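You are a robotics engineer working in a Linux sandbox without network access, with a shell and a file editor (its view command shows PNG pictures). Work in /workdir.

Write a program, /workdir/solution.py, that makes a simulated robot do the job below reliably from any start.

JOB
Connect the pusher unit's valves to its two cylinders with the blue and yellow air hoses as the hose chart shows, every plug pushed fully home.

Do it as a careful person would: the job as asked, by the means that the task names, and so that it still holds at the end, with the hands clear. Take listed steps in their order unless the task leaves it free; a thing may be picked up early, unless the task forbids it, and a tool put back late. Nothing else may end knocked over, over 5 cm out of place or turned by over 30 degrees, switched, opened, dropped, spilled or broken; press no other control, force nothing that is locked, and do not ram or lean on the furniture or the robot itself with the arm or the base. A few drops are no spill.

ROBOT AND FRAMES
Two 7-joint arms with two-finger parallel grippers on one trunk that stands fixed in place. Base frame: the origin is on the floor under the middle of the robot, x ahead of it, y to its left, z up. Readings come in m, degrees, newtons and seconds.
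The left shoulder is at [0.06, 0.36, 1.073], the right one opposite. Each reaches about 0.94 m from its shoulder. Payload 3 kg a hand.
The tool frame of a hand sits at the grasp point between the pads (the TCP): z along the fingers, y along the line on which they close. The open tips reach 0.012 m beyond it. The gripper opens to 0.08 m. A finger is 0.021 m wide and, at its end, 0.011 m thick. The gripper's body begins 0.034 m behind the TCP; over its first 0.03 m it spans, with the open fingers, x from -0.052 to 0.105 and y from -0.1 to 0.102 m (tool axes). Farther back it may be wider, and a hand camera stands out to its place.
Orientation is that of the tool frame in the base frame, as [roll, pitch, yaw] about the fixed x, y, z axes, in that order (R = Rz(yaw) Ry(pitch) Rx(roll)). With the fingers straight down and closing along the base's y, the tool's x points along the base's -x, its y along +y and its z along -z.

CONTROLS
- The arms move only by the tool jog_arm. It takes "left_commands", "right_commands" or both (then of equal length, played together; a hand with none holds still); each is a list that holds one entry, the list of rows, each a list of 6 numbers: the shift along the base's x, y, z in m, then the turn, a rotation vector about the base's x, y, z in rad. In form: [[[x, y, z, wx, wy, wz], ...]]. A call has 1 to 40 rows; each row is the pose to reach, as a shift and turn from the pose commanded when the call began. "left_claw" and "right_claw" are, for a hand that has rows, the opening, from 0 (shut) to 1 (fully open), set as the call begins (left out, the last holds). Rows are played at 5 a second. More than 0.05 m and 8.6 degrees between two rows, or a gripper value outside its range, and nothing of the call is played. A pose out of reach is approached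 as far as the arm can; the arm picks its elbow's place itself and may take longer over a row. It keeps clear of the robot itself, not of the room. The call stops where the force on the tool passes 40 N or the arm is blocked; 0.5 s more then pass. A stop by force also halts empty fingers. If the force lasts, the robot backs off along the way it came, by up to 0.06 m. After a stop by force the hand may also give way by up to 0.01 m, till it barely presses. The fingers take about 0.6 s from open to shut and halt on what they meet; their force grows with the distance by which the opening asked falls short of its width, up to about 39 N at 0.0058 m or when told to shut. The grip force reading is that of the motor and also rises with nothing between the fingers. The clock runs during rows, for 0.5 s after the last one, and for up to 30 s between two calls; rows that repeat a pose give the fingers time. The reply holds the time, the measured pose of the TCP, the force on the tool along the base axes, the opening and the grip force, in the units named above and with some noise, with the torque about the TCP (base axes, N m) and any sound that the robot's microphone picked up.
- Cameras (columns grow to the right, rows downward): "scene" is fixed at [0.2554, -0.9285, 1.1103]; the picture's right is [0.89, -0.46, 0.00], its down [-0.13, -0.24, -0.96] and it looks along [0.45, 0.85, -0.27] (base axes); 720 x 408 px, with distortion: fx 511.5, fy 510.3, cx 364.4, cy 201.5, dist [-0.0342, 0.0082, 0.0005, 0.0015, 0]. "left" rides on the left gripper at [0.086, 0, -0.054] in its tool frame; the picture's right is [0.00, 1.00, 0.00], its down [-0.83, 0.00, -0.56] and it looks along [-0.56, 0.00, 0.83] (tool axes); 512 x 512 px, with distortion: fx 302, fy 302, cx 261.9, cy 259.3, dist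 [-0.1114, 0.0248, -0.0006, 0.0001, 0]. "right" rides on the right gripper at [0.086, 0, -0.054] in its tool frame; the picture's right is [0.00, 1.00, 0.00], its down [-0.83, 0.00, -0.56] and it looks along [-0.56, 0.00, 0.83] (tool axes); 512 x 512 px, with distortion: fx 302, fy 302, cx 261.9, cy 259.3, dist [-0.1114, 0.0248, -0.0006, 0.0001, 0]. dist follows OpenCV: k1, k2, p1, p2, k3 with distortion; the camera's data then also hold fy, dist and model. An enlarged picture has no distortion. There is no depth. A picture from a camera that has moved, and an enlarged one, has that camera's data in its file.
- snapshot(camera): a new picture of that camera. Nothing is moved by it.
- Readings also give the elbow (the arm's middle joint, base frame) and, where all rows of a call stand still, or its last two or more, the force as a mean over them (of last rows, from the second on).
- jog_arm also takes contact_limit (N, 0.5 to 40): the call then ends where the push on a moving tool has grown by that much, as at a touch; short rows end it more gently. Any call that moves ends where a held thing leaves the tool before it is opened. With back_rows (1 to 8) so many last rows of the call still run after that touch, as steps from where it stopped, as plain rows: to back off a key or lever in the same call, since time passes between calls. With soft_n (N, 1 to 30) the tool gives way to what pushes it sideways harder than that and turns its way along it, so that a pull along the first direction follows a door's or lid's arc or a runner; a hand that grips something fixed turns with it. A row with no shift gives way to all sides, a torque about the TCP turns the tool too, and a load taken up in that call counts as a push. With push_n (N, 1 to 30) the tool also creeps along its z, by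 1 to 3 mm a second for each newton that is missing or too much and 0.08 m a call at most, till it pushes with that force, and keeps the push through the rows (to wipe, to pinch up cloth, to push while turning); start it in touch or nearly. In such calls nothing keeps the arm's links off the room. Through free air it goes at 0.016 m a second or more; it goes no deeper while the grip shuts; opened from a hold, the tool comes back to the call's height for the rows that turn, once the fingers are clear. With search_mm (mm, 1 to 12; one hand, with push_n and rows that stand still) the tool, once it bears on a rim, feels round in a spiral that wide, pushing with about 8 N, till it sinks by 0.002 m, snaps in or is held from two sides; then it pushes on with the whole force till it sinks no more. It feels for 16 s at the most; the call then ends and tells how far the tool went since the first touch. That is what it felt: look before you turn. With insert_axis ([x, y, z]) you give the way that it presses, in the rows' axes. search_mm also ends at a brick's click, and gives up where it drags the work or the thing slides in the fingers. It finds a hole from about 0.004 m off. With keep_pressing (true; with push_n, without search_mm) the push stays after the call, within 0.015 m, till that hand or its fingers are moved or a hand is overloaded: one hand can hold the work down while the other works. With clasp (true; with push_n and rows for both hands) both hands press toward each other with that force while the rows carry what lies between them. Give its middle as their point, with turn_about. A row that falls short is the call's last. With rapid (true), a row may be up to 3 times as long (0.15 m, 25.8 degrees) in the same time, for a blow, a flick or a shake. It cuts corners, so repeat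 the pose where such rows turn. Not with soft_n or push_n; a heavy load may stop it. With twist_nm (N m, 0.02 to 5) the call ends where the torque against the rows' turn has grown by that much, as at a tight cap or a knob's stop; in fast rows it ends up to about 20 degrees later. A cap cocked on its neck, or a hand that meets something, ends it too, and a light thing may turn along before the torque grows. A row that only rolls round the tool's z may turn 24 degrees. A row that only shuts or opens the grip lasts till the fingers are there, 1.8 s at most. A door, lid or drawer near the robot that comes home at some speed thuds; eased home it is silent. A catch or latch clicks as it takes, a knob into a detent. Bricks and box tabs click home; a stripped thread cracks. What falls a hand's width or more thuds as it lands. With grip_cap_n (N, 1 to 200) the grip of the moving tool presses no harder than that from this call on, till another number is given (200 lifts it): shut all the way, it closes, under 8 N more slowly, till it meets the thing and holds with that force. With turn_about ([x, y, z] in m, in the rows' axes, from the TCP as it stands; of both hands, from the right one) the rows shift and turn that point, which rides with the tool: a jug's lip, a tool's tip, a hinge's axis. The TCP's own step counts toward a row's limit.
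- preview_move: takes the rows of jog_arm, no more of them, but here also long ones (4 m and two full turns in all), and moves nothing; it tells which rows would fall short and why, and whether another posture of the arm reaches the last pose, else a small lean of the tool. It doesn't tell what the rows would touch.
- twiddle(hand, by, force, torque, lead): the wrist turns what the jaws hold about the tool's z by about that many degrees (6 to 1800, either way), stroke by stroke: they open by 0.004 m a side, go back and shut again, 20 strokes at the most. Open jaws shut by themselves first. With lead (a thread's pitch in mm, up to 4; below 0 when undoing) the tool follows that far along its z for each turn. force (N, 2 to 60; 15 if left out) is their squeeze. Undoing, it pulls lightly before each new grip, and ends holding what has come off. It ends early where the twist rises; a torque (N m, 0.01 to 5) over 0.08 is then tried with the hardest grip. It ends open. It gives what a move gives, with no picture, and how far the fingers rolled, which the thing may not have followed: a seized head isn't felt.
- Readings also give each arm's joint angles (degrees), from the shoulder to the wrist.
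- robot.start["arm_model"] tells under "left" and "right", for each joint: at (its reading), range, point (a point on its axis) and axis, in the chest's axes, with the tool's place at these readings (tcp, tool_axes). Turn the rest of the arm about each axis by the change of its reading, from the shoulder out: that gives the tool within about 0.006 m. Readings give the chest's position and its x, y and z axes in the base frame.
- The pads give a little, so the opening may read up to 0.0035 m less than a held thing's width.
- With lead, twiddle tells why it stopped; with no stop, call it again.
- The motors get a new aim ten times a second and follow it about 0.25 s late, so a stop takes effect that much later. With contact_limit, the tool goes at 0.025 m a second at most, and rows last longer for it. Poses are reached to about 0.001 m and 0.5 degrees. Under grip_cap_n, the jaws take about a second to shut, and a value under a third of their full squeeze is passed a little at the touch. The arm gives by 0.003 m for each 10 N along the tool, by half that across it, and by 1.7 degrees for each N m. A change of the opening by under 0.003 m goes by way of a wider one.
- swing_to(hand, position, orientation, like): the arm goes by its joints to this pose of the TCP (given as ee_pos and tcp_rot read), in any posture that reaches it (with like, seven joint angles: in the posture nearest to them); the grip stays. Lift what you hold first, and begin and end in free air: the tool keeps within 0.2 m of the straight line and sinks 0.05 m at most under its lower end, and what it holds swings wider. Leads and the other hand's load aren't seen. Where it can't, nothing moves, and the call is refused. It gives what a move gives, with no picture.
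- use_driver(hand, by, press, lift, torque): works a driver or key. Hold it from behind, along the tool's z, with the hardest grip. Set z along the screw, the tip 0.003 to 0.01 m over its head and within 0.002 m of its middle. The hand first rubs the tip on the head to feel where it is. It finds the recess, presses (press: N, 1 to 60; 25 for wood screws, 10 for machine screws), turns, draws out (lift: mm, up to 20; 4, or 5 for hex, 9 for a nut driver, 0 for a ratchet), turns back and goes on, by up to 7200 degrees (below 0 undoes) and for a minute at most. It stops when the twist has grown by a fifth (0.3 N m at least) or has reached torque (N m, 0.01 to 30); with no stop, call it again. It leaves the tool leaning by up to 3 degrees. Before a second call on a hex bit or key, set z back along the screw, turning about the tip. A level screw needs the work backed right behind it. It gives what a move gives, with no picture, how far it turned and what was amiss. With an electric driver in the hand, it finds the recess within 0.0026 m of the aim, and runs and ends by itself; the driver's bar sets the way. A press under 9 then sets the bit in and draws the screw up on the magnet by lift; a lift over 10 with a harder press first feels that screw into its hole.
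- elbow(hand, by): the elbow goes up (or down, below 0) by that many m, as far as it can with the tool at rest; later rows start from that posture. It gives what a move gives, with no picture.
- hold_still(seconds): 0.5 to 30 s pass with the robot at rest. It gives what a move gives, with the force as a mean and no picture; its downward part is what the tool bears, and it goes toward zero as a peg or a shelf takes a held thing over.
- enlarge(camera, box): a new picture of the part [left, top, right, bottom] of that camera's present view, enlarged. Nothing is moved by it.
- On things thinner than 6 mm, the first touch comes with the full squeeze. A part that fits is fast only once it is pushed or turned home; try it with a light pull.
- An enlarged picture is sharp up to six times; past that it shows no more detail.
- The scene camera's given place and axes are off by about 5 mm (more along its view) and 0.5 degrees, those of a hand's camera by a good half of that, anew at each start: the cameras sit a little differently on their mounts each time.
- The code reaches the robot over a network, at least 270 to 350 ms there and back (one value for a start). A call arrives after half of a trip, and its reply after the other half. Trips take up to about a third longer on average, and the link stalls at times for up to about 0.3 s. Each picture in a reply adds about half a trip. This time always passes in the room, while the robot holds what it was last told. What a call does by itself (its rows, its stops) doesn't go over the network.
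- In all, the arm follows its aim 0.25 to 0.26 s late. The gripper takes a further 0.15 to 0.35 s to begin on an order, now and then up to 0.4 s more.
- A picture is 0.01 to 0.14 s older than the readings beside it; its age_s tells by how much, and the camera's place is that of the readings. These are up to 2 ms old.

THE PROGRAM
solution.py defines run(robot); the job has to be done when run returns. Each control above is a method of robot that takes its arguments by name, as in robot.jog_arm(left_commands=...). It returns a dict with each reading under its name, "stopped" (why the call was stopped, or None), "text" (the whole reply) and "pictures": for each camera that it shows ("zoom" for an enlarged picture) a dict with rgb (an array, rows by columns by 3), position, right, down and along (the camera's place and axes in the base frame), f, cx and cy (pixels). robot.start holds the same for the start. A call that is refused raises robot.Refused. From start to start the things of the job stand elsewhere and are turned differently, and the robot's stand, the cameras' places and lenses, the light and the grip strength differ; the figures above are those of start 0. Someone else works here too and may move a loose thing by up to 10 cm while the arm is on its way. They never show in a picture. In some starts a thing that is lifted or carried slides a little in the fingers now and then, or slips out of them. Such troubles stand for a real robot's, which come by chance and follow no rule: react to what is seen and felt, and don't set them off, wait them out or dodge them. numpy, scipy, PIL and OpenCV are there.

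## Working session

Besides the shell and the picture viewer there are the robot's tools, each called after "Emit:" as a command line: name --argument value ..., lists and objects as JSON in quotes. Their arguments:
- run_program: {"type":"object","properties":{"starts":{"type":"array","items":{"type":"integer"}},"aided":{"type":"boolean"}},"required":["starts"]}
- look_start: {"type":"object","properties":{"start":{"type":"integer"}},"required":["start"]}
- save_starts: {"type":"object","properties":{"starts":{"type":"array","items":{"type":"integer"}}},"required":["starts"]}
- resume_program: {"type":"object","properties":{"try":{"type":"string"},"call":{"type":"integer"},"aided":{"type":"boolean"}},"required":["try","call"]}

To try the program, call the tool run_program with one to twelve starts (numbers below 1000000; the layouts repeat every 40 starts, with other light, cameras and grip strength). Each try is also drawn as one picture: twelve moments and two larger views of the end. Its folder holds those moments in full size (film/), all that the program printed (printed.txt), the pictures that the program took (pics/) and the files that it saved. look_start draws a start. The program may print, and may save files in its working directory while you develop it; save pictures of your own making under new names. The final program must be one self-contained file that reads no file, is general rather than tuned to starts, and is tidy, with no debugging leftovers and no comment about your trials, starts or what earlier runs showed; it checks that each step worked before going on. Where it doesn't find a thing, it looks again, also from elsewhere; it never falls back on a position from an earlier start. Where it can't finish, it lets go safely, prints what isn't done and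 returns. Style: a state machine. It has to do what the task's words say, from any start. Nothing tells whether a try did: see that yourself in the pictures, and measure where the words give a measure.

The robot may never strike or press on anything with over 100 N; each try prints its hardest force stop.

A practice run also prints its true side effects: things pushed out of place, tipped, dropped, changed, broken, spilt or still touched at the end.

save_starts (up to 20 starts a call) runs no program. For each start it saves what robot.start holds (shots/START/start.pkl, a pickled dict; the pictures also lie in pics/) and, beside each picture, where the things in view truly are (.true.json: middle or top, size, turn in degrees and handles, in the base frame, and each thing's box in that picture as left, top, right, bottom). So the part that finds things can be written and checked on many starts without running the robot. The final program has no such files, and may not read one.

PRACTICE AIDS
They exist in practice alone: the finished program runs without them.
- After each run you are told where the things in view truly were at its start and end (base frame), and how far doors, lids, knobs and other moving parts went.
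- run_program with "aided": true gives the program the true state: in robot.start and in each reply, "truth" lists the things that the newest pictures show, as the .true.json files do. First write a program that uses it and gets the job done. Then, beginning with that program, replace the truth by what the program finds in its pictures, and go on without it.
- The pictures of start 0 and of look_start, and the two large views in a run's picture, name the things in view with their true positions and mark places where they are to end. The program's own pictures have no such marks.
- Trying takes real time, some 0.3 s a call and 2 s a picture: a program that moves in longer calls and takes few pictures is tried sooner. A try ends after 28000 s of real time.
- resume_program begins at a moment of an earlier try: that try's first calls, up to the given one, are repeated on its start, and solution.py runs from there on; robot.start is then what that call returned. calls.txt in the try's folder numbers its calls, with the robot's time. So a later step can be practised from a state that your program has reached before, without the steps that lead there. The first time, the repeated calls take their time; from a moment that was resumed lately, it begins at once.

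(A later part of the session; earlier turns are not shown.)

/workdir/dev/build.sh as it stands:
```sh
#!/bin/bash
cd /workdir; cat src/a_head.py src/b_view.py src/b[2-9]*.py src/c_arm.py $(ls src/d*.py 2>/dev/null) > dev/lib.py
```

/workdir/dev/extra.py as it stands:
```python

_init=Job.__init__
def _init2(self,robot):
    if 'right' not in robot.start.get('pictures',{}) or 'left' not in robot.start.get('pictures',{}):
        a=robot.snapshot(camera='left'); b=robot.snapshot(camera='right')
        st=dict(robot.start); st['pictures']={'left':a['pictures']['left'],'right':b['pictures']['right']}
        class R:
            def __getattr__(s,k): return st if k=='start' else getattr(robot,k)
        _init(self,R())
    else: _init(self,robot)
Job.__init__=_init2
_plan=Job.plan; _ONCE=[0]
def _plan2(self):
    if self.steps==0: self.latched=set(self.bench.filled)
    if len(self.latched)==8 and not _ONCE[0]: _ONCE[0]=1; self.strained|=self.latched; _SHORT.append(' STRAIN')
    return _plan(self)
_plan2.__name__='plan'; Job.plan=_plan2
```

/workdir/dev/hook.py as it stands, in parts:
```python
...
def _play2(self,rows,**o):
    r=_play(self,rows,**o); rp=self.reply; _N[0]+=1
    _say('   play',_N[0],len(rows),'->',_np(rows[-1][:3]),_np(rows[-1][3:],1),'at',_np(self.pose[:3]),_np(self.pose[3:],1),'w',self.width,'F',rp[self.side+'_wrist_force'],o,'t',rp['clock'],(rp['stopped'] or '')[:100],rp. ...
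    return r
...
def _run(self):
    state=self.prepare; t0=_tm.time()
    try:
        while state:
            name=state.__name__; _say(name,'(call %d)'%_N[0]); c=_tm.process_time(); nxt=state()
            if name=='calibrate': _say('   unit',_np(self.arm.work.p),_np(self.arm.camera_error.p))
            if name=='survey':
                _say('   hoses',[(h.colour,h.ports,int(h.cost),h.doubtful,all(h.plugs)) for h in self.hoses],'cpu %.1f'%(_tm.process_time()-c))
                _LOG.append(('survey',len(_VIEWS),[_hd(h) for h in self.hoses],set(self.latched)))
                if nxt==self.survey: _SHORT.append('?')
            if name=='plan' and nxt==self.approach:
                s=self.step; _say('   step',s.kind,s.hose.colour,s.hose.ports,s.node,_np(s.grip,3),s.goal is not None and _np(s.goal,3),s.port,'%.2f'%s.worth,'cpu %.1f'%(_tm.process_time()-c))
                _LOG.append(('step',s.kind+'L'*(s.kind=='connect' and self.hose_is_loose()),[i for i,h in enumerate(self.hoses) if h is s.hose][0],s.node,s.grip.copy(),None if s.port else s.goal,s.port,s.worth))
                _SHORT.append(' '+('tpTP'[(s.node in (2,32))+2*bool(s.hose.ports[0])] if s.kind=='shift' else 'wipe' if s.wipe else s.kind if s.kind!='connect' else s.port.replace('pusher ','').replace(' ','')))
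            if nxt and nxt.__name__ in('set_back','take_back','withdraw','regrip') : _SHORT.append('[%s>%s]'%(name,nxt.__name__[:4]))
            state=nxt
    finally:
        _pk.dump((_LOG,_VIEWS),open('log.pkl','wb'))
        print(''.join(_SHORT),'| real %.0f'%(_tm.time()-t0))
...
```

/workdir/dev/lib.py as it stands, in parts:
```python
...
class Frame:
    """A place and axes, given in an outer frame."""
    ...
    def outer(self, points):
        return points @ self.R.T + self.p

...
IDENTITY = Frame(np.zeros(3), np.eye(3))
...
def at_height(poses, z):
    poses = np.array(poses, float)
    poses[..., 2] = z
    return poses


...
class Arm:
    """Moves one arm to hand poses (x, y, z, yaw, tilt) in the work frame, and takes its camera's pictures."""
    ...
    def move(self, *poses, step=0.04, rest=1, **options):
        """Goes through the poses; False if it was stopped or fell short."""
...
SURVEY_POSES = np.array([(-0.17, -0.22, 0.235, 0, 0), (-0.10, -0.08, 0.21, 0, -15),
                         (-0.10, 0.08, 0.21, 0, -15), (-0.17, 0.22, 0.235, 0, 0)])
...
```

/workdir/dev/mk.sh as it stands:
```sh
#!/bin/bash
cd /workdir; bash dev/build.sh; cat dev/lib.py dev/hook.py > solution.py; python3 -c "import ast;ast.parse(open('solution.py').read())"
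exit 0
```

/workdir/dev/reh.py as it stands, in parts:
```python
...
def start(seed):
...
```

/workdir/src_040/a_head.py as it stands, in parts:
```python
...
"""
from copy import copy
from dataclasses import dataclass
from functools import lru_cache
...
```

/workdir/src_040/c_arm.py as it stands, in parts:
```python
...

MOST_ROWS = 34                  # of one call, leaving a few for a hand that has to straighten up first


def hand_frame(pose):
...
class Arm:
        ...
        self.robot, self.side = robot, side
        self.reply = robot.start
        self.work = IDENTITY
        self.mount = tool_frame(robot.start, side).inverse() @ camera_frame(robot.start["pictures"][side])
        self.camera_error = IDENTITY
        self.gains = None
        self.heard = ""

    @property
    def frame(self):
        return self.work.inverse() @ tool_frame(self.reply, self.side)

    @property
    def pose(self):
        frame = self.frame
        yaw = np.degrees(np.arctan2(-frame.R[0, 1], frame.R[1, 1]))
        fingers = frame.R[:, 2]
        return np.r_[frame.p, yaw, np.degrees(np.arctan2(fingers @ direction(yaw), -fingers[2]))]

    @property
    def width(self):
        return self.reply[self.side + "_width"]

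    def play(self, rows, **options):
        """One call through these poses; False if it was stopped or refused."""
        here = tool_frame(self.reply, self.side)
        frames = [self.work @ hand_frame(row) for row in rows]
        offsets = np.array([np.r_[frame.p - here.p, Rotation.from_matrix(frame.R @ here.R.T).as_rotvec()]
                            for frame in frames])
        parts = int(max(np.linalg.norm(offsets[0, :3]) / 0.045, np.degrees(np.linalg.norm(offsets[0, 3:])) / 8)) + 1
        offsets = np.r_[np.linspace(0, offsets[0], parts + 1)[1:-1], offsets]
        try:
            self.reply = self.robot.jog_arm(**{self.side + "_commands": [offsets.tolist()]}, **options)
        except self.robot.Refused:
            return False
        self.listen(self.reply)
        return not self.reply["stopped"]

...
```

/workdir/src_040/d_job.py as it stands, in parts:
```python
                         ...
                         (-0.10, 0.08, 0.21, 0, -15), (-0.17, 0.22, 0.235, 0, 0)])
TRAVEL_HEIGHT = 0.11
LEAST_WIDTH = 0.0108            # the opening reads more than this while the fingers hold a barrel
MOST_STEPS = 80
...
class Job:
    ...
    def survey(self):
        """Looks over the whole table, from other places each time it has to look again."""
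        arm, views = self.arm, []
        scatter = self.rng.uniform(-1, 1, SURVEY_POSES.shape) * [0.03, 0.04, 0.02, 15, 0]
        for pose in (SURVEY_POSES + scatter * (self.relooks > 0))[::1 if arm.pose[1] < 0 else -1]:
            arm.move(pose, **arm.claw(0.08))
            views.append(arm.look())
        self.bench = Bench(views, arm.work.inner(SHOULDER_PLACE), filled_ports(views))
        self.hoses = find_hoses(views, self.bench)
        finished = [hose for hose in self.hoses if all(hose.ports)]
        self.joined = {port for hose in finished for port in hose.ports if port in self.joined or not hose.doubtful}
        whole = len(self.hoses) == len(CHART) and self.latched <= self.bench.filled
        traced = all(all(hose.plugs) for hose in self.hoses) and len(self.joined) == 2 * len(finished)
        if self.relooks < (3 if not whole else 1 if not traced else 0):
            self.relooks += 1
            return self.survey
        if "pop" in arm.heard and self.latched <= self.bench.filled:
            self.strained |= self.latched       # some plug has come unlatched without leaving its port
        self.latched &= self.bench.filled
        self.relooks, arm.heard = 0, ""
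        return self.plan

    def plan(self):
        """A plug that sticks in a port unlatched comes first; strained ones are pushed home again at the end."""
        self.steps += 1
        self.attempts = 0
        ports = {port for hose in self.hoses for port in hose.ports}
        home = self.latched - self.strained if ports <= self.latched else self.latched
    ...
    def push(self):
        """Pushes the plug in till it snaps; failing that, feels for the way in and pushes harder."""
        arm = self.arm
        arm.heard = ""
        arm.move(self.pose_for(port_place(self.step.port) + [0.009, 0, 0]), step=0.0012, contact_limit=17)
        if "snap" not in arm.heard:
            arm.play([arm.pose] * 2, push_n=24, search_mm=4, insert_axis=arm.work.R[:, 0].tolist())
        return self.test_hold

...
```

View /workdir/dev/m.png

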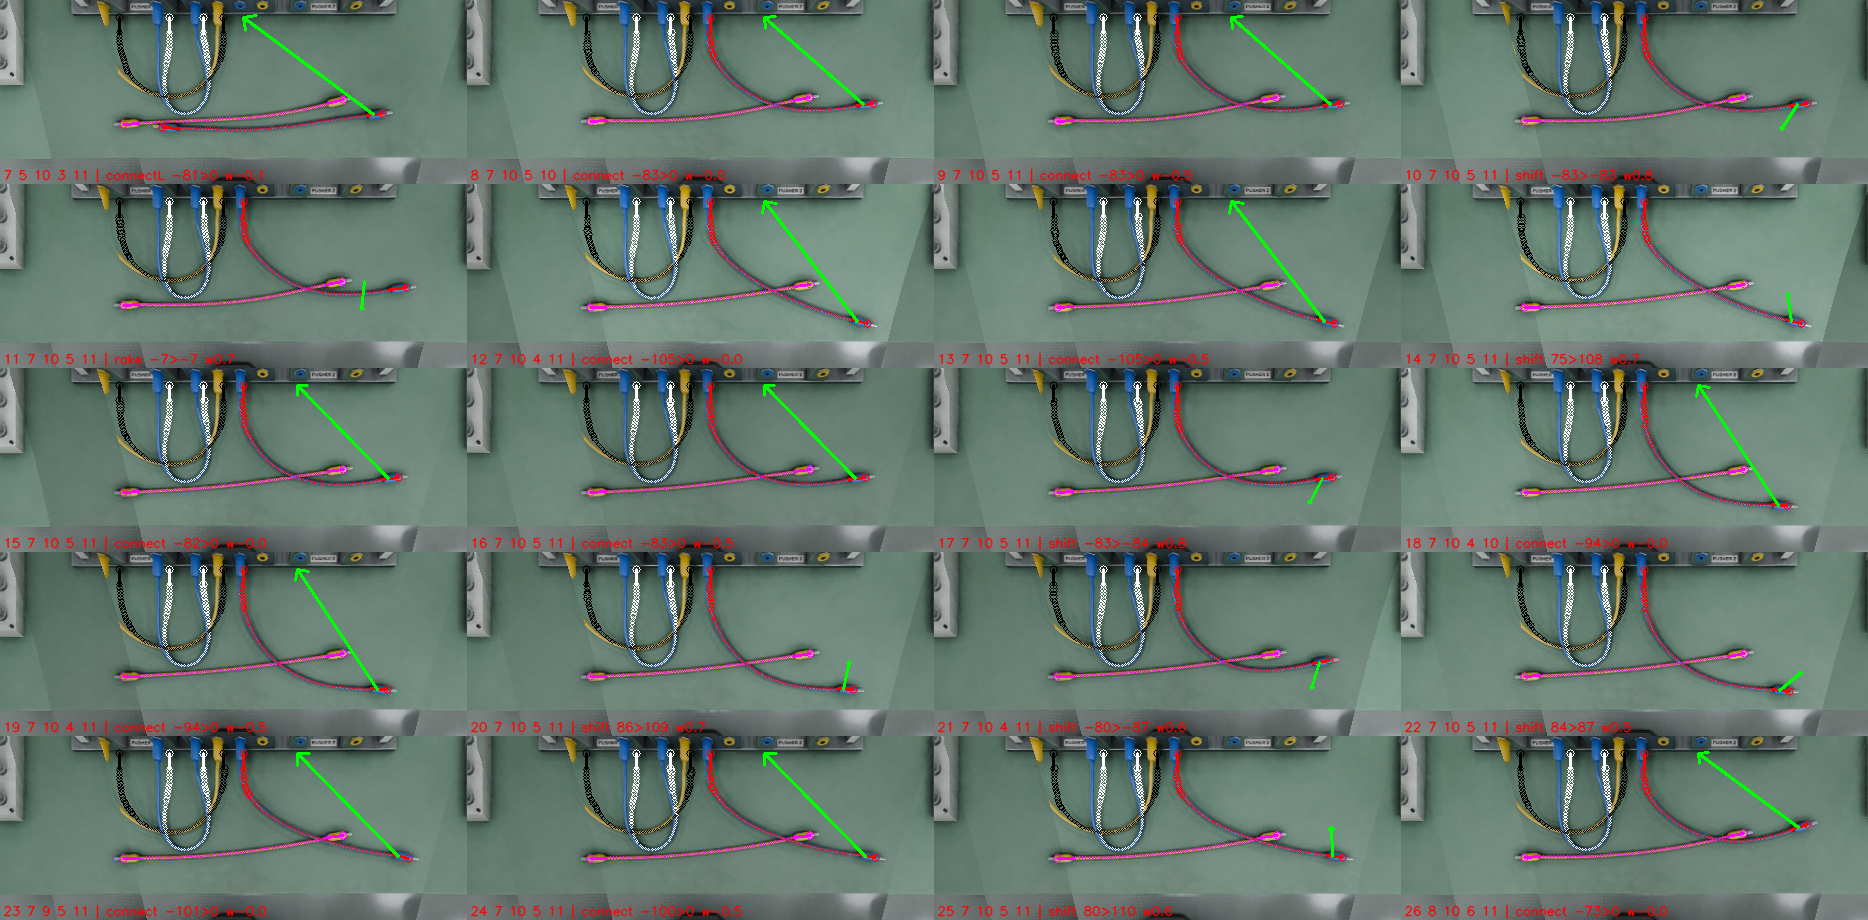

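```bash
cd /workdir; sed -n '337,352p;437,443p;500,509p;571,577p;695,701p;761,775p' runs/040_start105/log.txt | cut -c1-330; grep -n "^22[5-9] \|^28[6-9] " runs/040_start105/calls.txt; grep -n "unit" runs/040_start105/log.txt; ls runs/040_start105
```

```text
   step connect 0 ('2A', None) 32 [-0.158, -0.293, -0.02, -83.263, 20.0] [-0.158, -0.293, -0.02, -83.263, 20.0] pusher 2 OUT -0.00 cpu 0.0
approach (call 221)
   play 222 14 -> [-0.1579, -0.2926, 0.11] [-83.3, 20.0] at [-0.1597, -0.2926, 0.1135] [-83.2, 19.8] w 0.0224 F [-0.3, -0.5, 0.5] {'right_claw': 0.27499999999999997} t 694.2  
   play 223 7 -> [-0.1579, -0.2926, 0.0299] [-83.3, 20.0] at [-0.1562, -0.2938, 0.0301] [-83.0, 20.1] w 0.0224 F [-0.5, 0.6, 0.2] {} t 696.5  
   view 55 call 224
   fit: d [-1.5, -0.0, 0.0] tip [-1.5, -0.0, 0.0] dh 0.0 dp 0.0 q 0.84
   play 225 6 -> [-0.1581, -0.2912, -0.0031] [-83.3, 20.0] at [-0.1572, -0.291, -0.0032] [-83.0, 19.7] w 0.0224 F [0.1, 0.2, -0.5] {'contact_limit': 6} t 699.9  
   play 226 3 -> [-0.1581, -0.2912, -0.0031] [-83.3, 20.0] at [-0.1572, -0.291, -0.0032] [-83.0, 19.7] w 0.0224 F [0.0, -0.5, 0.5] {'contact_limit': 6} t 701.1  
   play 227 3 -> [-0.1581, -0.2912, -0.0031] [-83.3, 20.0] at [-0.158, -0.2914, -0.0027] [-83.4, 19.4] w 0.0224 F [-0.3, 0.4, 0.9] {'contact_limit': 6} t 703.4  
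descend (call 227)
   play 228 12 -> [-0.1581, -0.2912, -0.0207] [-83.3, 20.0] at [-0.1566, -0.2925, -0.005] [-83.4, 19.4] w 0.0224 F [0.0, 0.6, 0.6] {'contact_limit': 4} t 705.6  
   play 229 28 -> [-0.1581, -0.2912, -0.0207] [-83.3, 20.0] at [-0.1563, -0.2933, -0.0149] [-82.8, 19.0] w 0.0224 F [-0.4, 0.1, 1.0] {'contact_limit': 4} t 710.7  
set_back (call 229)
release (call 229)
   play 230 10 -> [-0.1563, -0.2933, 0.11] [-82.8, 19.0] at [-0.1551, -0.2946, 0.1099] [-82.8, 19.1] w 0.0224 F [-0.2, 0.0, -0.8] {} t 713.6  
survey (call 230)
   step connect 0 ('2A', None) 32 [-0.216, -0.283, -0.02, -105.236, 20.0] [-0.216, -0.283, -0.02, -105.236, 20.0] pusher 2 OUT -0.00 cpu 0.0
approach (call 287)
   play 288 15 -> [-0.2162, -0.2829, 0.11] [-105.2, 20.0] at [-0.2128, -0.2484, 0.1199] [-97.9, 17.9] w 0.0224 F [0.4, -0.9, -0.1] {'right_claw': 0.27499999999999997} t 885.7  
set_back (call 288)
release (call 288)
   play 289 2 -> [-0.2128, -0.2484, 0.1199] [-97.9, 17.9] at [-0.212, -0.2486, 0.1192] [-97.8, 18.0] w 0.0224 F [0.5, -0.6, -0.4] {} t 887.0  
survey (call 289)
   step connect 0 ('2A', None) 32 [-0.168, -0.279, -0.02, -82.414, 20.0] [-0.168, -0.279, -0.02, -82.414, 20.0] pusher 2 OUT -0.00 cpu 0.0
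approach (call 326)
   play 327 13 -> [-0.1681, -0.2785, 0.11] [-82.4, 20.0] at [-0.1692, -0.276, 0.1079] [-82.1, 19.8] w 0.0221 F [0.2, 0.0, -0.1] {'right_claw': 0.27499999999999997} t 998.4  
   play 328 6 -> [-0.1681, -0.2785, 0.0299] [-82.4, 20.0] at [-0.1661, -0.2805, 0.0299] [-82.8, 20.2] w 0.0221 F [0.4, 0.5, 0.4] {} t 1000.5  
   view 88 call 329
   fit: d [-1.5, 0.1, 0.0] tip [-1.5, -0.0, 0.0] dh -0.5 dp 0.0 q 0.85
   play 330 6 -> [-0.168, -0.277, -0.0031] [-82.9, 20.0] at [-0.1669, -0.2791, 0.0078] [-82.4, 19.4] w 0.0221 F [0.4, -0.4, -0.4] {'contact_limit': 6} t 1003.2  
set_back (call 330)
release (call 330)
   play 331 8 -> [-0.1669, -0.2791, 0.11] [-82.4, 19.4] at [-0.1671, -0.2788, 0.1109] [-82.3, 19.4] w 0.0221 F [1.2, 0.5, -0.1] {} t 1005.7  
   step connect 0 ('2A', None) 32 [-0.216, -0.258, -0.02, -93.665, 20.0] [-0.216, -0.258, -0.02, -93.665, 20.0] pusher 2 OUT -0.00 cpu 0.0
approach (call 371)
   play 372 13 -> [-0.216, -0.2577, 0.11] [-93.7, 20.0] at [-0.2157, -0.2541, 0.1066] [-93.5, 19.7] w 0.0216 F [-1.2, -0.1, -0.1] {'right_claw': 0.27499999999999997} t 1134.7  
   play 373 6 -> [-0.216, -0.2577, 0.0299] [-93.7, 20.0] at [-0.2143, -0.2565, 0.0996] [-92.9, 19.3] w 0.0216 F [0.0, 0.2, 0.2] {} t 1136.5  
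set_back (call 373)
release (call 373)
   play 374 2 -> [-0.2143, -0.2565, 0.11] [-92.9, 19.3] at [-0.2152, -0.2566, 0.1103] [-92.9, 19.3] w 0.0216 F [-0.2, -0.4, 0.1] {} t 1137.8  
   step connect 0 ('2A', None) 32 [-0.185, -0.297, -0.02, -101.487, 20.0] [-0.185, -0.297, -0.02, -101.487, 20.0] pusher 2 OUT -0.00 cpu 0.0
approach (call 451)
   play 452 14 -> [-0.1853, -0.2971, 0.11] [-101.5, 20.0] at [-0.1844, -0.3013, 0.1136] [-100.9, 19.2] w 0.0222 F [-0.2, -0.2, 0.0] {'right_claw': 0.27499999999999997} t 1373.4  
   play 453 7 -> [-0.1853, -0.2971, 0.0299] [-101.5, 20.0] at [-0.1843, -0.3006, 0.1132] [-100.8, 19.3] w 0.0222 F [0.7, 0.0, 0.0] {} t 1374.4  
set_back (call 453)
release (call 453)
   play 454 2 -> [-0.1843, -0.3006, 0.1132] [-100.8, 19.3] at [-0.1848, -0.3001, 0.1135] [-100.8, 19.5] w 0.0222 F [0.5, -0.2, -0.5] {} t 1375.7  
   step connect 0 ('2A', None) 32 [-0.134, -0.294, -0.02, -73.429, 20.0] [-0.134, -0.294, -0.02, -73.429, 20.0] pusher 2 OUT -0.00 cpu 0.0
approach (call 493)
   play 494 14 -> [-0.134, -0.2941, 0.11] [-73.4, 20.0] at [-0.1329, -0.2936, 0.1102] [-73.2, 19.8] w 0.0214 F [0.8, 0.7, 0.5] {'right_claw': 0.27499999999999997} t 1492.4  
   play 495 7 -> [-0.134, -0.2941, 0.0299] [-73.4, 20.0] at [-0.1345, -0.2926, 0.0287] [-73.3, 20.1] w 0.0214 F [0.8, -0.5, -0.4] {} t 1494.6  
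   view 139 call 496
   fit: d [-1.3, -0.1, 0.0] tip [-1.3, -0.1, 0.0] dh -0.1 dp 0.0 q 0.85
   play 497 6 -> [-0.1345, -0.2929, -0.0031] [-73.6, 20.0] at [-0.134, -0.2932, -0.0029] [-73.7, 20.1] w 0.0214 F [0.0, -0.6, -0.2] {'contact_limit': 6} t 1497.7  
descend (call 497)
   play 498 12 -> [-0.1345, -0.2929, -0.0207] [-73.6, 20.0] at [-0.1343, -0.2916, -0.0206] [-73.7, 20.1] w 0.0214 F [0.3, 0.5, 0.5] {'contact_limit': 4} t 1501.0  
grip (call 498)
   play 499 4 -> [-0.1343, -0.2916, -0.0206] [-73.7, 20.1] at [-0.1342, -0.2916, -0.0205] [-73.7, 20.1] w 0.0131 F [0.0, -0.1, -0.4] {'right_claw': 0.0} t 1502.7  
carry (call 499)
   play 500 17 -> [-0.073, -0.115, 0.035] [0.0, 20.1] at [-0.0743, -0.1147, 0.0347] [0.1, 19.8] w 0.0131 F [-0.3, -0.6, 0.1] {'contact_limit': 10} t 1513.3  
inspect (call 500)
   play 501 5 -> [-0.046, -0.115, 0.0195] [0.0, 20.1] at [-0.0468, -0.1155, 0.0203] [0.1, 20.4] w 0.0131 F [-0.2, 0.2, 0.4] {'contact_limit': 8} t 1515.7  
225:225 699.9 s jog_arm
226:226 701.1 s jog_arm
227:227 703.4 s jog_arm
228:228 705.6 s jog_arm
229:229 710.7 s jog_arm
286:286 867.4 s jog_arm
287:287 867.8 s snapshot
288:288 885.7 s jog_arm
289:289 887.0 s jog_arm
3:find_unit (call 1)
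17:   unit [0.795, -0.1793, 0.7763] [0.0029, -0.0021, 0.0022]
calls.txt
film
film.png
log.pkl
log.txt
pics
printed.txt
solution.py
```

```bash
cd /workdir; cat > dev/t36.py <<'EOF'
# calls that fell short without a stop
import glob,re,numpy as np
for f in sorted(glob.glob('runs/0[234]*_start*/log.txt')):
    st=None; out=[]
    for l in open(f):
        if not l.startswith(' '): st=l.split()[0]
        elif l.startswith('   play') and 'stopped' not in l and 'push_n' not in l:
            a=[eval(x) for x in re.findall(r'\[[^\]]*\]',l)[:4]]
            if np.abs(np.subtract(a[0],a[2])).max()>0.008 or np.abs(np.subtract(a[1],a[3])).max()>4: out.append((st,a[0],a[1],a[2],a[3]))
    for o in out[:4]: print(f[5:-8],len(out),*o)
EOF
python3 dev/t36.py | tail -50; cat > /tmp/probe.py <<'EOF'

def run(robot):
    def show(tag, r):
        print(tag, np.round(r['right_ee_pos'], 3), r['right_tcp_rot'], r['right_joint angles'], np.round(r['right_elbow'], 3), r.get('stopped'))
    r = robot.start; show('start', r); print(r['text'][:900])
    r = robot.snapshot(camera='right'); print(r.keys())
    st = dict(robot.start); st['pictures'] = r['pictures']
    class R:
        def __getattr__(s, k): return st if k == 'start' else getattr(robot, k)
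    arm = Arm(R(), 'right'); arm.work = Frame(np.array([0.795, -0.1793, 0.7763]), np.eye(3))
    up = at_height(arm.pose, 0.11); arm.move(up); show('up', arm.reply)
    for goal in ([-0.158, -0.293, 0.11, -83, 20], [-0.158, -0.293, 0.01, -83, 20], [-0.158, -0.293, 0.11, -83, 20], [-0.216, -0.283, 0.11, -105, 20]):
        ok = arm.move(goal); show(ok, arm.reply)
        if not ok: print(arm.reply['text'][:700])
    for by in (0.1, -0.2, -0.1):
        try:
            arm.reply = robot.elbow(hand='right', by=by); show(('elbow', by), arm.reply); print(arm.reply['text'][:200])
        except robot.Refused as e: print('refused', e)
        ok = arm.move([-0.216, -0.283, 0.11, -105, 20], [-0.216, -0.283, 0.02, -105, 20]); show(ok, arm.reply)
        if not ok: print(arm.reply['text'][:500])
        arm.move(at_height(arm.pose, 0.12))
    print(robot.start.get('arm_model'))
EOF
cat dev/lib.py /tmp/probe.py > solution.py
```

```text
023_start24 1 lay_out [-0.17, 0.0827, 0.35] [-90.0, 20.0] [-0.1636, 0.0695, 0.3499] [-74.1, 20.1]
025_start28 1 lay_out [-0.135, 0.264, 0.325] [-84.0, -20.0] [-0.1111, 0.186, 0.3701] [-41.0, -1.0]
030_start42 1 lay_out [-0.115, 0.228, 0.37] [-84.0, -20.0] [-0.1033, 0.1725, 0.3686] [-43.7, -2.7]
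030_start43 2 lay_out [-0.1121, 0.1984, 0.37] [-48.7, -4.0] [-0.1077, 0.1816, 0.3708] [-40.1, 0.3]
030_start43 2 lay_out [-0.135, 0.264, 0.37] [-84.0, -20.0] [-0.1101, 0.1852, 0.3696] [-42.9, -1.2]
030_start47 2 lay_out [-0.1209, 0.2093, 0.37] [-54.8, -6.7] [-0.12, 0.1972, 0.37] [-48.8, -3.9]
030_start47 2 lay_out [-0.135, 0.264, 0.37] [-84.0, -20.0] [-0.1244, 0.2077, 0.3677] [-54.6, -6.9]
035_start68 2 lay_out [-0.0944, 0.1886, 0.36] [-57.9, -7.7] [-0.0865, 0.161, 0.36] [-38.7, 1.1]
035_start68 2 lay_out [-0.105, 0.228, 0.32] [-84.0, -20.0] [-0.0911, 0.1692, 0.3588] [-45.3, -2.0]
040_start105 13 descend [-0.1581, -0.2912, -0.0207] [-83.3, 20.0] [-0.1566, -0.2925, -0.005] [-83.4, 19.4]
040_start105 13 descend [-0.1581, -0.2916, -0.0207] [-83.2, 20.0] [-0.157, -0.2932, -0.0031] [-82.6, 19.5]
040_start105 13 descend [-0.1581, -0.2916, -0.0207] [-83.2, 20.0] [-0.1554, -0.2929, -0.0125] [-82.6, 19.1]
040_start105 13 descend [-0.1578, -0.2926, -0.0207] [-83.0, 20.0] [-0.1561, -0.2937, -0.0043] [-82.5, 19.6]
040_start99 2 lay_out [-0.1089, 0.1984, 0.36] [-47.3, -4.0] [-0.1057, 0.1855, 0.3602] [-41.2, -1.1]
040_start99 2 lay_out [-0.135, 0.264, 0.32] [-84.0, -20.0] [-0.1078, 0.1901, 0.3583] [-44.5, -2.7]
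```

Emit:
resume_program --try "040_start105" --call 228

```text
start 105: the program ran to its end; ended at 740 s after 15 calls; force stops 0; side effects: none; picture: runs/041_start105/film.png
truly, at the start (base frame, m): blue air hose middle [0.643, -0.068, 0.743]; blue hose plug middle [0.693, 0.118, 0.747], turned 166.0 degrees; blue hose plug middle [0.596, -0.254, 0.747], turned -13.0 degrees; yellow air hose middle [0.653, -0.248, 0.747]; yellow hose plug middle [0.619, -0.059, 0.747], turned 9.0 degrees; yellow hose plug middle [0.678, -0.438, 0.747], turned -171.0 degrees; blue air hose middle [0.656, -0.259, 0.744]; blue hose plug middle [0.677, -0.068, 0.747], turned -2.0 degrees; blue hose plug middle [0.616, -0.446, 0.747], turned 169.0 degrees; yellow air hose middle [0.741, -0.186, 0.743]; yellow hose plug middle [0.741, 0.006, 0.747], turned -180.0 degrees; yellow hose plug middle [0.742, -0.378, 0.747], turned 0.0 degrees; guide pillar middle [0.7, 0.225, 0.784], turned 0.0 degrees
truly, at the end (base frame, m): blue air hose middle [0.626, -0.066, 0.743]; blue hose plug middle [0.686, 0.115, 0.747], turned -26.0 degrees; blue hose plug middle [0.591, -0.254, 0.747], turned 175.0 degrees; yellow air hose middle [0.638, -0.248, 0.747]; yellow hose plug middle [0.607, -0.058, 0.747], turned 7.0 degrees; yellow hose plug middle [0.674, -0.436, 0.747], turned -167.0 degrees; blue air hose middle [0.638, -0.257, 0.743]; blue hose plug middle [0.632, -0.065, 0.747], turned 2.0 degrees; blue hose plug middle [0.623, -0.447, 0.747], turned 167.0 degrees; yellow air hose middle [0.661, -0.183, 0.743]; yellow hose plug middle [0.65, 0.005, 0.747], turned -9.0 degrees; yellow hose plug middle [0.731, -0.357, 0.747], turned -147.0 degrees;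 bronze filter middle [0.705, -0.62, 0.757], turned 0.0 degrees; bronze filter middle [0.755, -0.62, 0.757], turned 0.0 degrees; bronze filter middle [0.805, -0.62, 0.757], turned 0.0 degrees; pick head body middle [0.625, -0.78, 0.769], turned -84.0 degrees
rist_force: [0.2, -0.6, -0.6]
right_torque: [-0.01, 0.0, -0.02]
right_width: 0.0219
right_grip_force: 0.1
right_joint ang
('elbow', -0.1) [ 0.589 -0.466  0.897] [-179.9, 18.7, 79.8] [154.7, -15.5, -162.0, 127.0, -34.6, 44.6, 118.7] [ 0.215 -0.405  1.358] None
clock: 737.5
left_ee_pos: [0.4808, 0.4193, 1.4808]
left_tcp_rot: [179.7, 44.9, 179.9]
left_wrist_force: [-0.6, 0.7, 0.0]
left_torque: [-0.01, -0.01, 0.01]
left_width: 0.0801
left_grip_force: 0.0
left_
False [ 0.588 -0.466  0.897] [180.0, 18.7, 79.3] [154.6, -15.4, -162.0, 127.2, -34.4, 44.6, 119.1] [ 0.215 -0.404  1.357] None
clock: 738.6
left_ee_pos: [0.4808, 0.4192, 1.4808]
left_tcp_rot: [179.7, 44.9, 179.9]
left_wrist_force: [0.3, 0.2, -0.2]
left_torque: [0.01, 0.01, 0.01]
left_width: 0.0801
left_grip_force: 0.1
left_joint angles: [20.9, -40.1, -16.9, 109.8, -14.9, 64.0, 4.4]
left_elbow: [-0.0656, 0.433, 1.3662]
right_ee_pos: [0.5876, -0.4661, 0.8967]
right_tcp_rot: [180.0, 18.7, 79.3]
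right_wrist_force: [-0.4, -0.7, -0.2]
right_torque: [0.03, -0.01, 0.0]
right_width: 0.0219
right_grip_force: 0.1
right_joint angle
{'left': {'at': [31.59, -5.37, 4.94, 117.26, 0.5, 68.09, 36.32], 'range': [[-164.0, 164.0], [-99.0, 99.0], [-164.0, 164.0], [6.0, 174.0], [-164.0, 164.0], [-33.0, 179.0], [-209.0, 119.0]], 'point': [[0.06, 0.36, 0.0], [0.06, 0.36, 0.0], [0.0348, 0.3755, 0.3146], [0.1008, 0.3266, 0.3223], [0.4122, 0.0967, 0.2555], [0.4122, 0.0967, 0.2555], [0.4831, 0.0446, 0.1485]], 'axis': [[0.0, 0.0, -1.0], [0.5239, 0.8518, 0.0], [0.0797, -0.049, -0.9956], [0.5949, 0.8038, 0.0081], [-0.7475, 0.5495, 0.3732], [0.5923, 0.8057, 0.0], [0.0, 0.0, 1.0]], 'slides': [False, False, False, False, False, False, False], 'tcp': [0.4831, 0.0446, 0.0485], 'tool_axes': [[-1.0, 0.0, 0.0], [0.0, 1.0, 0.0], [0.0, 0.0, -1.0]]}, 'right': {'at': [-0.95, -25.21, 0.33, 140.4, 0.15, 64.82, -0.71], 'range': [[-164.0, 164.0], [-99.0, 99.0], [-164.0, 164.0], [6.0, 174.0], [-164.0, 164.0], [-33.0, 179.0], [-209.0, 119.0]], 'point': [[0.06, -0.36, 0.0], [0.06, -0.36, 0.0], [-0.0746, -0.3578, 0.2859], [0.0, -0.3585, 0.321], [0.3826, -0.3631, 0.2323], [0.3826, -0.3631, 0.2323], [0.4706, -0.3642, 0.1253]], 'axis': [[0.0, 0.0, 1.0], [0.0165, 0.9999, 0.0], [-0.4259, 0.007, 0.9047], [0.0113, 0.9999, -0.0025], [0.9049, -0.0112, -0.4255], [0.0124, 0.9999, 0.0], [0.0, 0.0, -1.0]], 'slides': [False, False, False, False, False, False, False], 'tcp': [0.4706, -0.3642, 0.0253], 'tool_axes': [[-1.0, 0.0, 0.0], [0.0, 1.0, 0.0], [0.0, 0.0, -1.0]]}}
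```

```bash
cd /workdir; grep -v "^left_\|^clock\|^right_\|^chest" runs/041_start105/printed.txt | cut -c1-260 | head -40; grep -B16 -A6 "play.*0.1984, 0.36" runs/040_start99/log.txt | cut -c1-220
```

```text
start [ 0.618 -0.468  0.797] [-179.3, 19.8, 96.8] [153.8, -31.7, -162.7, 120.8, -54.1, 35.4, 118.5] [ 0.279 -0.441  1.302] None
right hand out of reach, approached as far as the arm can: row 1 (row 1: joint 3, 7 at its end (1 is at the shoulder); short by 0.004 m and 1.0 degrees)
right joints allow a turn about the tool's z of: [0.0, -330.0]
dict_keys(['stopped', 'text', 'taken', 'pictures'])
up [ 0.619 -0.468  0.885] [180.0, 19.9, 96.5] [136.4, -23.2, -143.1, 123.3, -50.9, 44.2, 113.4] [ 0.227 -0.454  1.338] None
True [ 0.637 -0.473  0.887] [179.9, 19.9, 97.0] [136.8, -25.8, -143.1, 119.5, -51.4, 45.9, 112.2] [ 0.235 -0.461  1.329] None
True [ 0.638 -0.47   0.786] [179.9, 20.1, 96.9] [154.4, -35.3, -163.0, 116.7, -55.8, 35.5, 119.2] [ 0.295 -0.447  1.285] None
True [ 0.637 -0.473  0.888] [179.8, 20.1, 96.8] [136.6, -25.7, -142.8, 119.5, -51.6, 46.0, 112.5] [ 0.237 -0.46   1.329] None
False [ 0.595 -0.465  0.888] [-179.5, 19.5, 81.4] [156.2, -17.4, -163.0, 125.7, -36.2, 44.6, 118.8] [ 0.224 -0.407  1.349] None
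right hand out of reach, approached as far as the arm can: row 3 (row 3: joint 3, 7 at its end (1 is at the s
('elbow', 0.1) [ 0.595 -0.465  0.888] [-179.4, 19.6, 81.5] [156.1, -17.5, -163.0, 125.7, -36.3, 44.7, 118.8] [ 0.224 -0.407  1.349] None
left
False [ 0.592 -0.466  0.888] [-178.9, 19.3, 80.6] [155.7, -17.4, -162.8, 125.7, -35.4, 45.2, 118.8] [ 0.224 -0.407  1.349] None
('elbow', -0.2) [ 0.591 -0.466  0.897] [179.9, 19.4, 80.2] [155.3, -15.8, -162.3, 126.6, -35.5, 44.8, 119.1] [ 0.217 -0.405  1.354] None
left
False [ 0.589 -0.466  0.896] [-179.7, 19.1, 79.9] [155.0, -15.8, -162.1, 126.7, -34.9, 45.1, 119.0] [ 0.217 -0.405  1.354] None
('elbow', -0.1) [ 0.589 -0.466  0.897] [-179.9, 18.7, 79.8] [154.7, -15.5, -162.0, 127.0, -34.6, 44.6, 118.7] [ 0.215 -0.405  1.358] None
False [ 0.588 -0.466  0.897] [180.0, 18.7, 79.3] [154.6, -15.4, -162.0, 127.2, -34.4, 44.6, 119.1] [ 0.215 -0.404  1.357] None
{'left': {'at': [31.59, -5.37, 4.94, 117.26, 0.5, 68.09, 36.32], 'range': [[-164.0, 164.0], [-99.0, 99.0], [-164.0, 164.0], [6.0, 174.0], [-164.0, 164.0], [-33.0, 179.0], [-209.0, 119.0]], 'point': [[0.06, 0.36, 0.0], [0.06, 0.36, 0.0], [0.0348, 0.3755, 0.3146
   hoses [(0, (None, None), 10, False, True), (0, (None, None), 11, False, True), (1, ('pusher 1 BACK', '1B'), 7, False, True), (1, ('pusher 2 BACK', '2B'), 8, False, True)] cpu 17.0
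plan (call 151)
   step connect 0 (None, None) 2 [-0.124, 0.25, -0.02, 98.452, 20.0] [-0.124, 0.25, -0.02, 98.452, 20.0] 1A -1.22 cpu 2.9
approach (call 151)
   play 152 14 -> [-0.1242, 0.2502, 0.11] [98.5, 20.0] at [-0.1257, 0.2494, 0.1109] [98.6, 20.0] w 0.0222 F [-0.5, 1.2, -0.1] {'right_claw': 0.27499999999999997} t 477.0  
   play 153 7 -> [-0.1242, 0.2502, 0.0299] [98.5, 20.0] at [-0.124, 0.2501, 0.0295] [98.3, 20.2] w 0.0222 F [-0.1, -0.1, 0.5] {} t 479.4  
   view 39 call 154
   fit: d [-1.6, -0.1, 0.0] tip [-1.6, 0.1, 0.0] dh 0.9 dp 0.0 q 0.91
   play 155 6 -> [-0.1236, 0.2487, -0.0031] [99.4, 20.0] at [-0.1234, 0.2492, -0.0035] [99.4, 20.0] w 0.0222 F [0.0, -0.2, -1.2] {'contact_limit': 6} t 482.6  
descend (call 155)
   play 156 12 -> [-0.1236, 0.2487, -0.0197] [99.4, 20.0] at [-0.1231, 0.2481, -0.0194] [99.4, 19.8] w 0.0222 F [0.4, -0.2, 0.7] {'contact_limit': 4} t 485.8  
grip (call 156)
   play 157 4 -> [-0.1231, 0.2481, -0.0194] [99.4, 19.8] at [-0.1232, 0.2481, -0.0195] [99.4, 19.7] w 0.0125 F [-0.1, -0.8, 0.7] {'right_claw': 0.0} t 487.6  
lift (call 157)
   play 158 27 -> [-0.1232, 0.22, 0.36] [99.4, 20.0] at [-0.1233, 0.2206, 0.3603] [99.4, 20.1] w 0.0125 F [0.0, -0.6, -0.9] {'contact_limit': 8} t 503.8  
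lay_out (call 158)
   play 159 22 -> [-0.1089, 0.1984, 0.36] [-47.3, -4.0] at [-0.1057, 0.1855, 0.3602] [-41.2, -1.1] w 0.0125 F [0.3, -0.2, -0.1] {} t 509.5  
   play 160 10 -> [-0.135, 0.264, 0.32] [-84.0, -20.0] at [-0.1078, 0.1901, 0.3583] [-44.5, -2.7] w 0.0125 F [1.6, 0.0, -0.3] {} t 510.6  
   play 161 34 -> [-0.1126, 0.2032, 0.3436] [-51.5, -5.8] at [-0.1135, 0.2031, 0.3437] [-51.0, -5.5] w 0.0125 F [-0.2, 0.2, -0.7] {} t 518.3  
   play 162 34 -> [-0.1174, 0.2163, 0.3288] [-58.5, -8.8] at [-0.1175, 0.2169, 0.3286] [-58.7, -9.2] w 0.0125 F [0.0, 0.0, -0.7] {} t 526.0  
   play 163 34 -> [-0.1222, 0.2294, 0.314] [-65.5, -11.9] at [-0.1227, 0.2289, 0.3142] [-65.5, -11.8] w 0.0125 F [1.1, 0.1, -0.1] {} t 533.7  
   play 164 34 -> [-0.1271, 0.2424, 0.2993] [-72.5, -15.0] at [-0.1265, 0.2423, 0.2987] [-72.4, -14.9] w 0.0125 F [0.0, 0.3, -0.5] {} t 541.5  
   play 165 34 -> [-0.1319, 0.2555, 0.2845] [-79.5, -18.0] at [-0.1321, 0.2559, 0.2848] [-79.6, -18.2] w 0.0125 F [0.4, 0.3, -0.7] {} t 549.3  
```

```bash
cd /workdir; cat > /tmp/probe.py <<'EOF'

def run(robot):
    def show(tag, r):
        print(tag, np.round(r['right_ee_pos'], 3), r['right_tcp_rot'], r['right_joint angles'], np.round(r['right_elbow'], 3), r.get('stopped'), r['clock'])
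    M = robot.start['arm_model']['right']
    def fk(q):
        T = IDENTITY
        for a, p, ax, v in zip(M['at'], M['point'], M['axis'], q):
            R = Rotation.from_rotvec(np.radians(v - a) * np.array(ax)).as_matrix(); p = np.array(p)
            T = T @ Frame(p - R @ p, R)
        return T.outer(np.array(M['tcp'])) + [0, 0, 1.073]
    r = robot.start; show('start', r)
    r = robot.snapshot(camera='right')
    st = dict(robot.start); st['pictures'] = r['pictures']
    class R:
        def __getattr__(s, k): return st if k == 'start' else getattr(robot, k)
    arm = Arm(R(), 'right'); arm.work = Frame(np.array([0.795, -0.1793, 0.7763]), np.eye(3))
    up = at_height(arm.pose, 0.11); arm.move(up); show('up', arm.reply)
    for pose in SURVEY_POSES: arm.move(pose); show('survey', arm.reply)
    def swing(like):
        q0 = np.array(arm.reply['right_joint angles'])
        try:
            arm.reply = robot.swing_to(hand='right', position=list(arm.reply['right_ee_pos']), orientation=list(arm.reply['right_tcp_rot']), like=like); show('swung', arm.reply)
            P = np.array([fk(q) for q in np.linspace(q0, arm.reply['right_joint angles'], 20)]); print('  box', P.min(0).round(3), P.max(0).round(3))
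        except robot.Refused as e: print('refused', e)
    arm.move([-0.17, -0.05, 0.28, 0, 0]); show('mid', arm.reply)
    swing([0, 0, 0, 120, 0, 60, 0])
    for goal in ([-0.216, -0.283, 0.11, -105, 20], [-0.216, -0.283, 0.02, -105, 20], [-0.216, -0.283, 0.11, -105, 20]):
        ok = arm.move(goal); show(ok, arm.reply)
    for pose in SURVEY_POSES: arm.move(pose); show('survey', arm.reply)
    arm.move([-0.17, -0.05, 0.28, 0, 0]); show('mid', arm.reply)
    swing([-150, 0, 160, 120, 0, 60, 0])
    swing([0, 0, 0, 120, 0, 60, 0])
EOF
cat dev/lib.py /tmp/probe.py > solution.py
```

```text
(no output)
```

Emit:
resume_program --try "040_start105" --call 228

```text
start 105: the program ran to its end; ended at 771 s after 18 calls; force stops 0; side effects: none; picture: runs/042_start105/film.png
truly, at the start (base frame, m): blue air hose middle [0.643, -0.068, 0.743]; blue hose plug middle [0.693, 0.118, 0.747], turned 166.0 degrees; blue hose plug middle [0.596, -0.254, 0.747], turned -13.0 degrees; yellow air hose middle [0.653, -0.248, 0.747]; yellow hose plug middle [0.619, -0.059, 0.747], turned 9.0 degrees; yellow hose plug middle [0.678, -0.438, 0.747], turned -171.0 degrees; blue air hose middle [0.656, -0.259, 0.744]; blue hose plug middle [0.677, -0.068, 0.747], turned -2.0 degrees; blue hose plug middle [0.616, -0.446, 0.747], turned 169.0 degrees; yellow air hose middle [0.741, -0.186, 0.743]; yellow hose plug middle [0.741, 0.006, 0.747], turned -180.0 degrees; yellow hose plug middle [0.742, -0.378, 0.747], turned 0.0 degrees; guide pillar middle [0.7, 0.225, 0.784], turned 0.0 degrees
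truly, at the end (base frame, m): blue air hose middle [0.626, -0.066, 0.743]; blue hose plug middle [0.686, 0.115, 0.747], turned -26.0 degrees; blue hose plug middle [0.591, -0.254, 0.747], turned 175.0 degrees; yellow air hose middle [0.638, -0.248, 0.747]; yellow hose plug middle [0.607, -0.058, 0.747], turned 7.0 degrees; yellow hose plug middle [0.674, -0.436, 0.747], turned -167.0 degrees; blue air hose middle [0.638, -0.257, 0.743]; blue hose plug middle [0.632, -0.065, 0.747], turned 2.0 degrees; blue hose plug middle [0.623, -0.447, 0.747], turned 167.0 degrees; yellow air hose middle [0.661, -0.183, 0.743]; yellow hose plug middle [0.65, 0.005, 0.747], turned -9.0 degrees; yellow hose plug middle [0.731, -0.357, 0.747], turned -147.0 degrees
start [ 0.618 -0.468  0.797] [-179.3, 19.8, 96.8] [153.8, -31.7, -162.7, 120.8, -54.1, 35.4, 118.5] [ 0.279 -0.441  1.302] None 720.9
up [ 0.618 -0.468  0.886] [-180.0, 19.9, 96.5] [137.2, -22.8, -144.0, 123.5, -50.3, 43.9, 113.1] [ 0.228 -0.448  1.339] None 723.1
survey [ 0.624 -0.4    1.012] [-180.0, 0.2, 179.9] [107.4, -19.7, -107.4, 118.7, -22.5, 57.1, 11.7] [ 0.174 -0.458  1.361] None 726.6
survey [ 0.696 -0.255  0.985] [-179.9, -15.4, 180.0] [148.6, -44.4, -124.6, 84.0, -30.2, 85.0, 27.0] [ 0.31  -0.434  1.271] None 728.4
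survey [ 0.697 -0.101  0.989] [179.7, -14.9, -180.0] [163.9, -56.2, -117.9, 69.5, -38.2, 91.3, 40.5] [ 0.355 -0.372  1.216] None 730.4
survey [0.626 0.037 1.009] [-179.9, -0.2, 179.8] [163.7, -71.1, -90.2, 82.8, -71.1, 92.3, 67.1] [ 0.369 -0.365  1.173] None 732.4
mid [ 0.624 -0.231  1.056] [179.9, 0.1, 179.9] [123.1, -72.2, -76.5, 107.6, -68.9, 96.7, 54.1] [ 0.287 -0.565  1.186] None 734.9
swung [ 0.625 -0.232  1.056] [-179.9, -0.1, 179.9] [15.8, 6.1, -3.1, 113.0, 0.3, 60.9, 12.7] [ 0.173 -0.333  1.377] None 739.1
  box [ 0.545 -0.312  1.057] [ 0.625 -0.217  1.322]
True [ 0.578 -0.463  0.887] [180.0, 20.2, 75.1] [8.8, 15.5, -15.9, 129.0, -24.2, 41.6, 117.2] [ 0.219 -0.359  1.355] None 743.2
True [ 0.579 -0.461  0.797] [180.0, 20.2, 75.1] [12.2, 28.4, -19.4, 127.7, -21.7, 30.5, 118.8] [ 0.282 -0.34   1.312] None 744.9
True [ 0.579 -0.461  0.886] [179.7, 19.8, 74.8] [20.4, 16.8, -27.4, 129.4, -18.9, 40.1, 113.9] [ 0.225 -0.342  1.353] None 746.5
survey [ 0.626 -0.4    1.011] [-180.0, 0.1, -179.8] [7.9, 7.0, -12.2, 119.2, 1.8, 53.8, -5.4] [ 0.178 -0.359  1.377] None 750.6
survey [ 0.695 -0.261  0.986] [-179.8, -15.2, 179.7] [13.2, 30.3, -6.3, 86.1, 5.0, 78.9, 6.0] [ 0.288 -0.314  1.306] None 752.6
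survey [ 0.695 -0.1    0.988] [179.9, -14.9, -179.8] [23.4, 38.8, -3.8, 71.9, 7.5, 83.4, 18.2] [ 0.301 -0.26   1.266] None 754.9
survey [0.624 0.041 1.01 ] [-179.8, 0.2, -179.9] [37.3, 28.3, -2.2, 87.7, 0.9, 63.9, 34.9] [ 0.239 -0.228  1.311] None 756.9
mid [ 0.627 -0.23   1.056] [179.9, -0.1, 179.6] [22.1, 6.7, -9.5, 112.4, 1.4, 61.1, 12.2] [ 0.176 -0.327  1.376] None 759.4
swung [ 0.627 -0.23   1.056] [-179.9, 0.0, 179.7] [-137.1, -7.7, 148.9, 112.4, 4.4, 61.1, 10.2] [ 0.172 -0.315  1.376] None 765.1
  box [ 0.625 -0.231  1.056] [ 0.627 -0.228  1.126]
swung [ 0.627 -0.23   1.056] [179.8, -0.1, 179.5] [5.6, 6.7, 7.5, 112.4, -0.8, 61.0, 13.9] [ 0.179 -0.338  1.376] None 770.4
  box [ 0.625 -0.232  1.056] [ 0.628 -0.228  1.125]
```

```bash
cd /workdir; python3 - <<'EOF'
def edit(p,*pairs):
    s=open(p).read()
    for a,b in pairs:
        assert s.count(a)==1,(p,s.count(a),a); s=s.replace(a,b)
    open(p,'w').write(s)
edit('src/c_arm.py',
('''that has to straighten up first
''','''that has to straighten up first
PLAIN_POSTURE = [0, 0, 0, 120, 0, 60, 0]        # joint angles with the elbow up and no joint near its end
'''),
('''    def play(self, rows, **options):
''','''    @property
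    def wound_up(self):
        """Whether the first or the third joint has drifted round toward its end, which cuts the hand's reach."""
        return np.abs(self.reply[self.side + "_joint angles"])[[0, 2]].max() > 90

    def swing(self, posture):
        """Takes the posture nearest to this one for the hand's present pose, if it can."""
        place, rotation = (list(self.reply[self.side + key]) for key in ("_ee_pos", "_tcp_rot"))
        with suppress(self.robot.Refused):
            self.reply = self.robot.swing_to(hand=self.side, position=place, orientation=rotation, like=posture)

    def play(self, rows, **options):
'''))
edit('src/a_head.py',("from copy import copy\n","from contextlib import suppress\nfrom copy import copy\n"))
edit('src/d_job.py',
("TRAVEL_HEIGHT = 0.11\n","FREE_POSE = (-0.17, -0.05, 0.28, 0, 0)          # with room all round for a change of posture\nTRAVEL_HEIGHT = 0.11\n"),
('''        self.relooks, arm.heard = 0, ""
        return self.plan
''','''        self.relooks, arm.heard = 0, ""
        return self.unwind if arm.wound_up else self.plan

    def unwind(self):
        self.arm.move(FREE_POSE)
        self.arm.swing(PLAIN_POSTURE)
        return self.plan
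'''),
('''step=0.0012, contact_limit=17)
''','''step=0.0012, contact_limit=17)
        if arm.width < LEAST_WIDTH:
            return self.set_back
'''))
edit('dev/hook.py',("'w',self.width,'F'","'w',self.width,'q',tuple(int(x) for x in rp[self.side+'_joint angles']),'F'"),
("            if name=='calibrate'","            if name=='unwind': _SHORT.append(' UNWIND')\n            if name=='calibrate'"))
EOF
bash dev/mk.sh; awk 'length>120' src/*.py; cat dev/extra.py | sed '/STRAIN/d' >> solution.py; tail -8 solution.py; cp -r src src_043
```

```text
        _init(self,R())
    else: _init(self,robot)
Job.__init__=_init2
_plan=Job.plan; _ONCE=[0]
def _plan2(self):
    if self.steps==0: self.latched=set(self.bench.filled)
    return _plan(self)
_plan2.__name__='plan'; Job.plan=_plan2
```

Emit:
resume_program --try "040_start105" --call 230

```text
start 105: the program ran to its end; ended at 1597 s after 272 calls; force stops 0; side effects: none; picture: runs/043_start105/film.png
truly, at the start (base frame, m): blue air hose middle [0.643, -0.068, 0.743]; blue hose plug middle [0.693, 0.118, 0.747], turned 166.0 degrees; blue hose plug middle [0.596, -0.254, 0.747], turned -13.0 degrees; yellow air hose middle [0.653, -0.248, 0.747]; yellow hose plug middle [0.619, -0.059, 0.747], turned 9.0 degrees; yellow hose plug middle [0.678, -0.438, 0.747], turned -171.0 degrees; blue air hose middle [0.656, -0.259, 0.744]; blue hose plug middle [0.677, -0.068, 0.747], turned -2.0 degrees; blue hose plug middle [0.616, -0.446, 0.747], turned 169.0 degrees; yellow air hose middle [0.741, -0.186, 0.743]; yellow hose plug middle [0.741, 0.006, 0.747], turned -180.0 degrees; yellow hose plug middle [0.742, -0.378, 0.747], turned 0.0 degrees; guide pillar middle [0.7, 0.225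, 0.784], turned 0.0 degrees
truly, at the end (base frame, m): blue air hose middle [0.688, -0.097, 0.757]; blue hose plug middle [0.787, -0.126, 0.776], turned 90.0 degrees; blue hose plug middle [0.787, -0.065, 0.776], turned 90.0 degrees; yellow air hose middle [0.693, -0.308, 0.759]; yellow hose plug middle [0.787, -0.385, 0.776], turned -90.0 degrees; yellow hose plug middle [0.787, -0.234, 0.776], turned -90.0 degrees; blue air hose middle [0.688, -0.243, 0.758]; blue hose plug middle [0.787, -0.295, 0.776], turned 89.0 degrees; blue hose plug middle [0.787, -0.198, 0.776], turned 90.0 degrees; yellow air hose middle [0.696, -0.07, 0.762]; yellow hose plug middle [0.787, -0.162, 0.776], turned -91.0 degrees; yellow hose plug middle [0.787, 0.025, 0.776], turned -92.0 degrees; bronze filter middle [0.705, -0.62, 0.757], turned 0.0 degrees; bronze filter middle [0.755, -0.62, 0.757], turned 0.0 degrees; bronze filter middle [0.805, -0.62, 0.757], turned 0.0 degrees
Done: 1A to pusher 1 OUT.
Done: 1B to pusher 1 BACK.
Done: 2A to pusher 2 OUT.
Done: 2B to pusher 2 BACK.
 UNWIND 2B 1A 1OUT 2BACK p 2A 2OUT 1B 1BACK | real 824
```

```bash
cd /workdir; bash dev/mk.sh
```

```text
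(no output)
```

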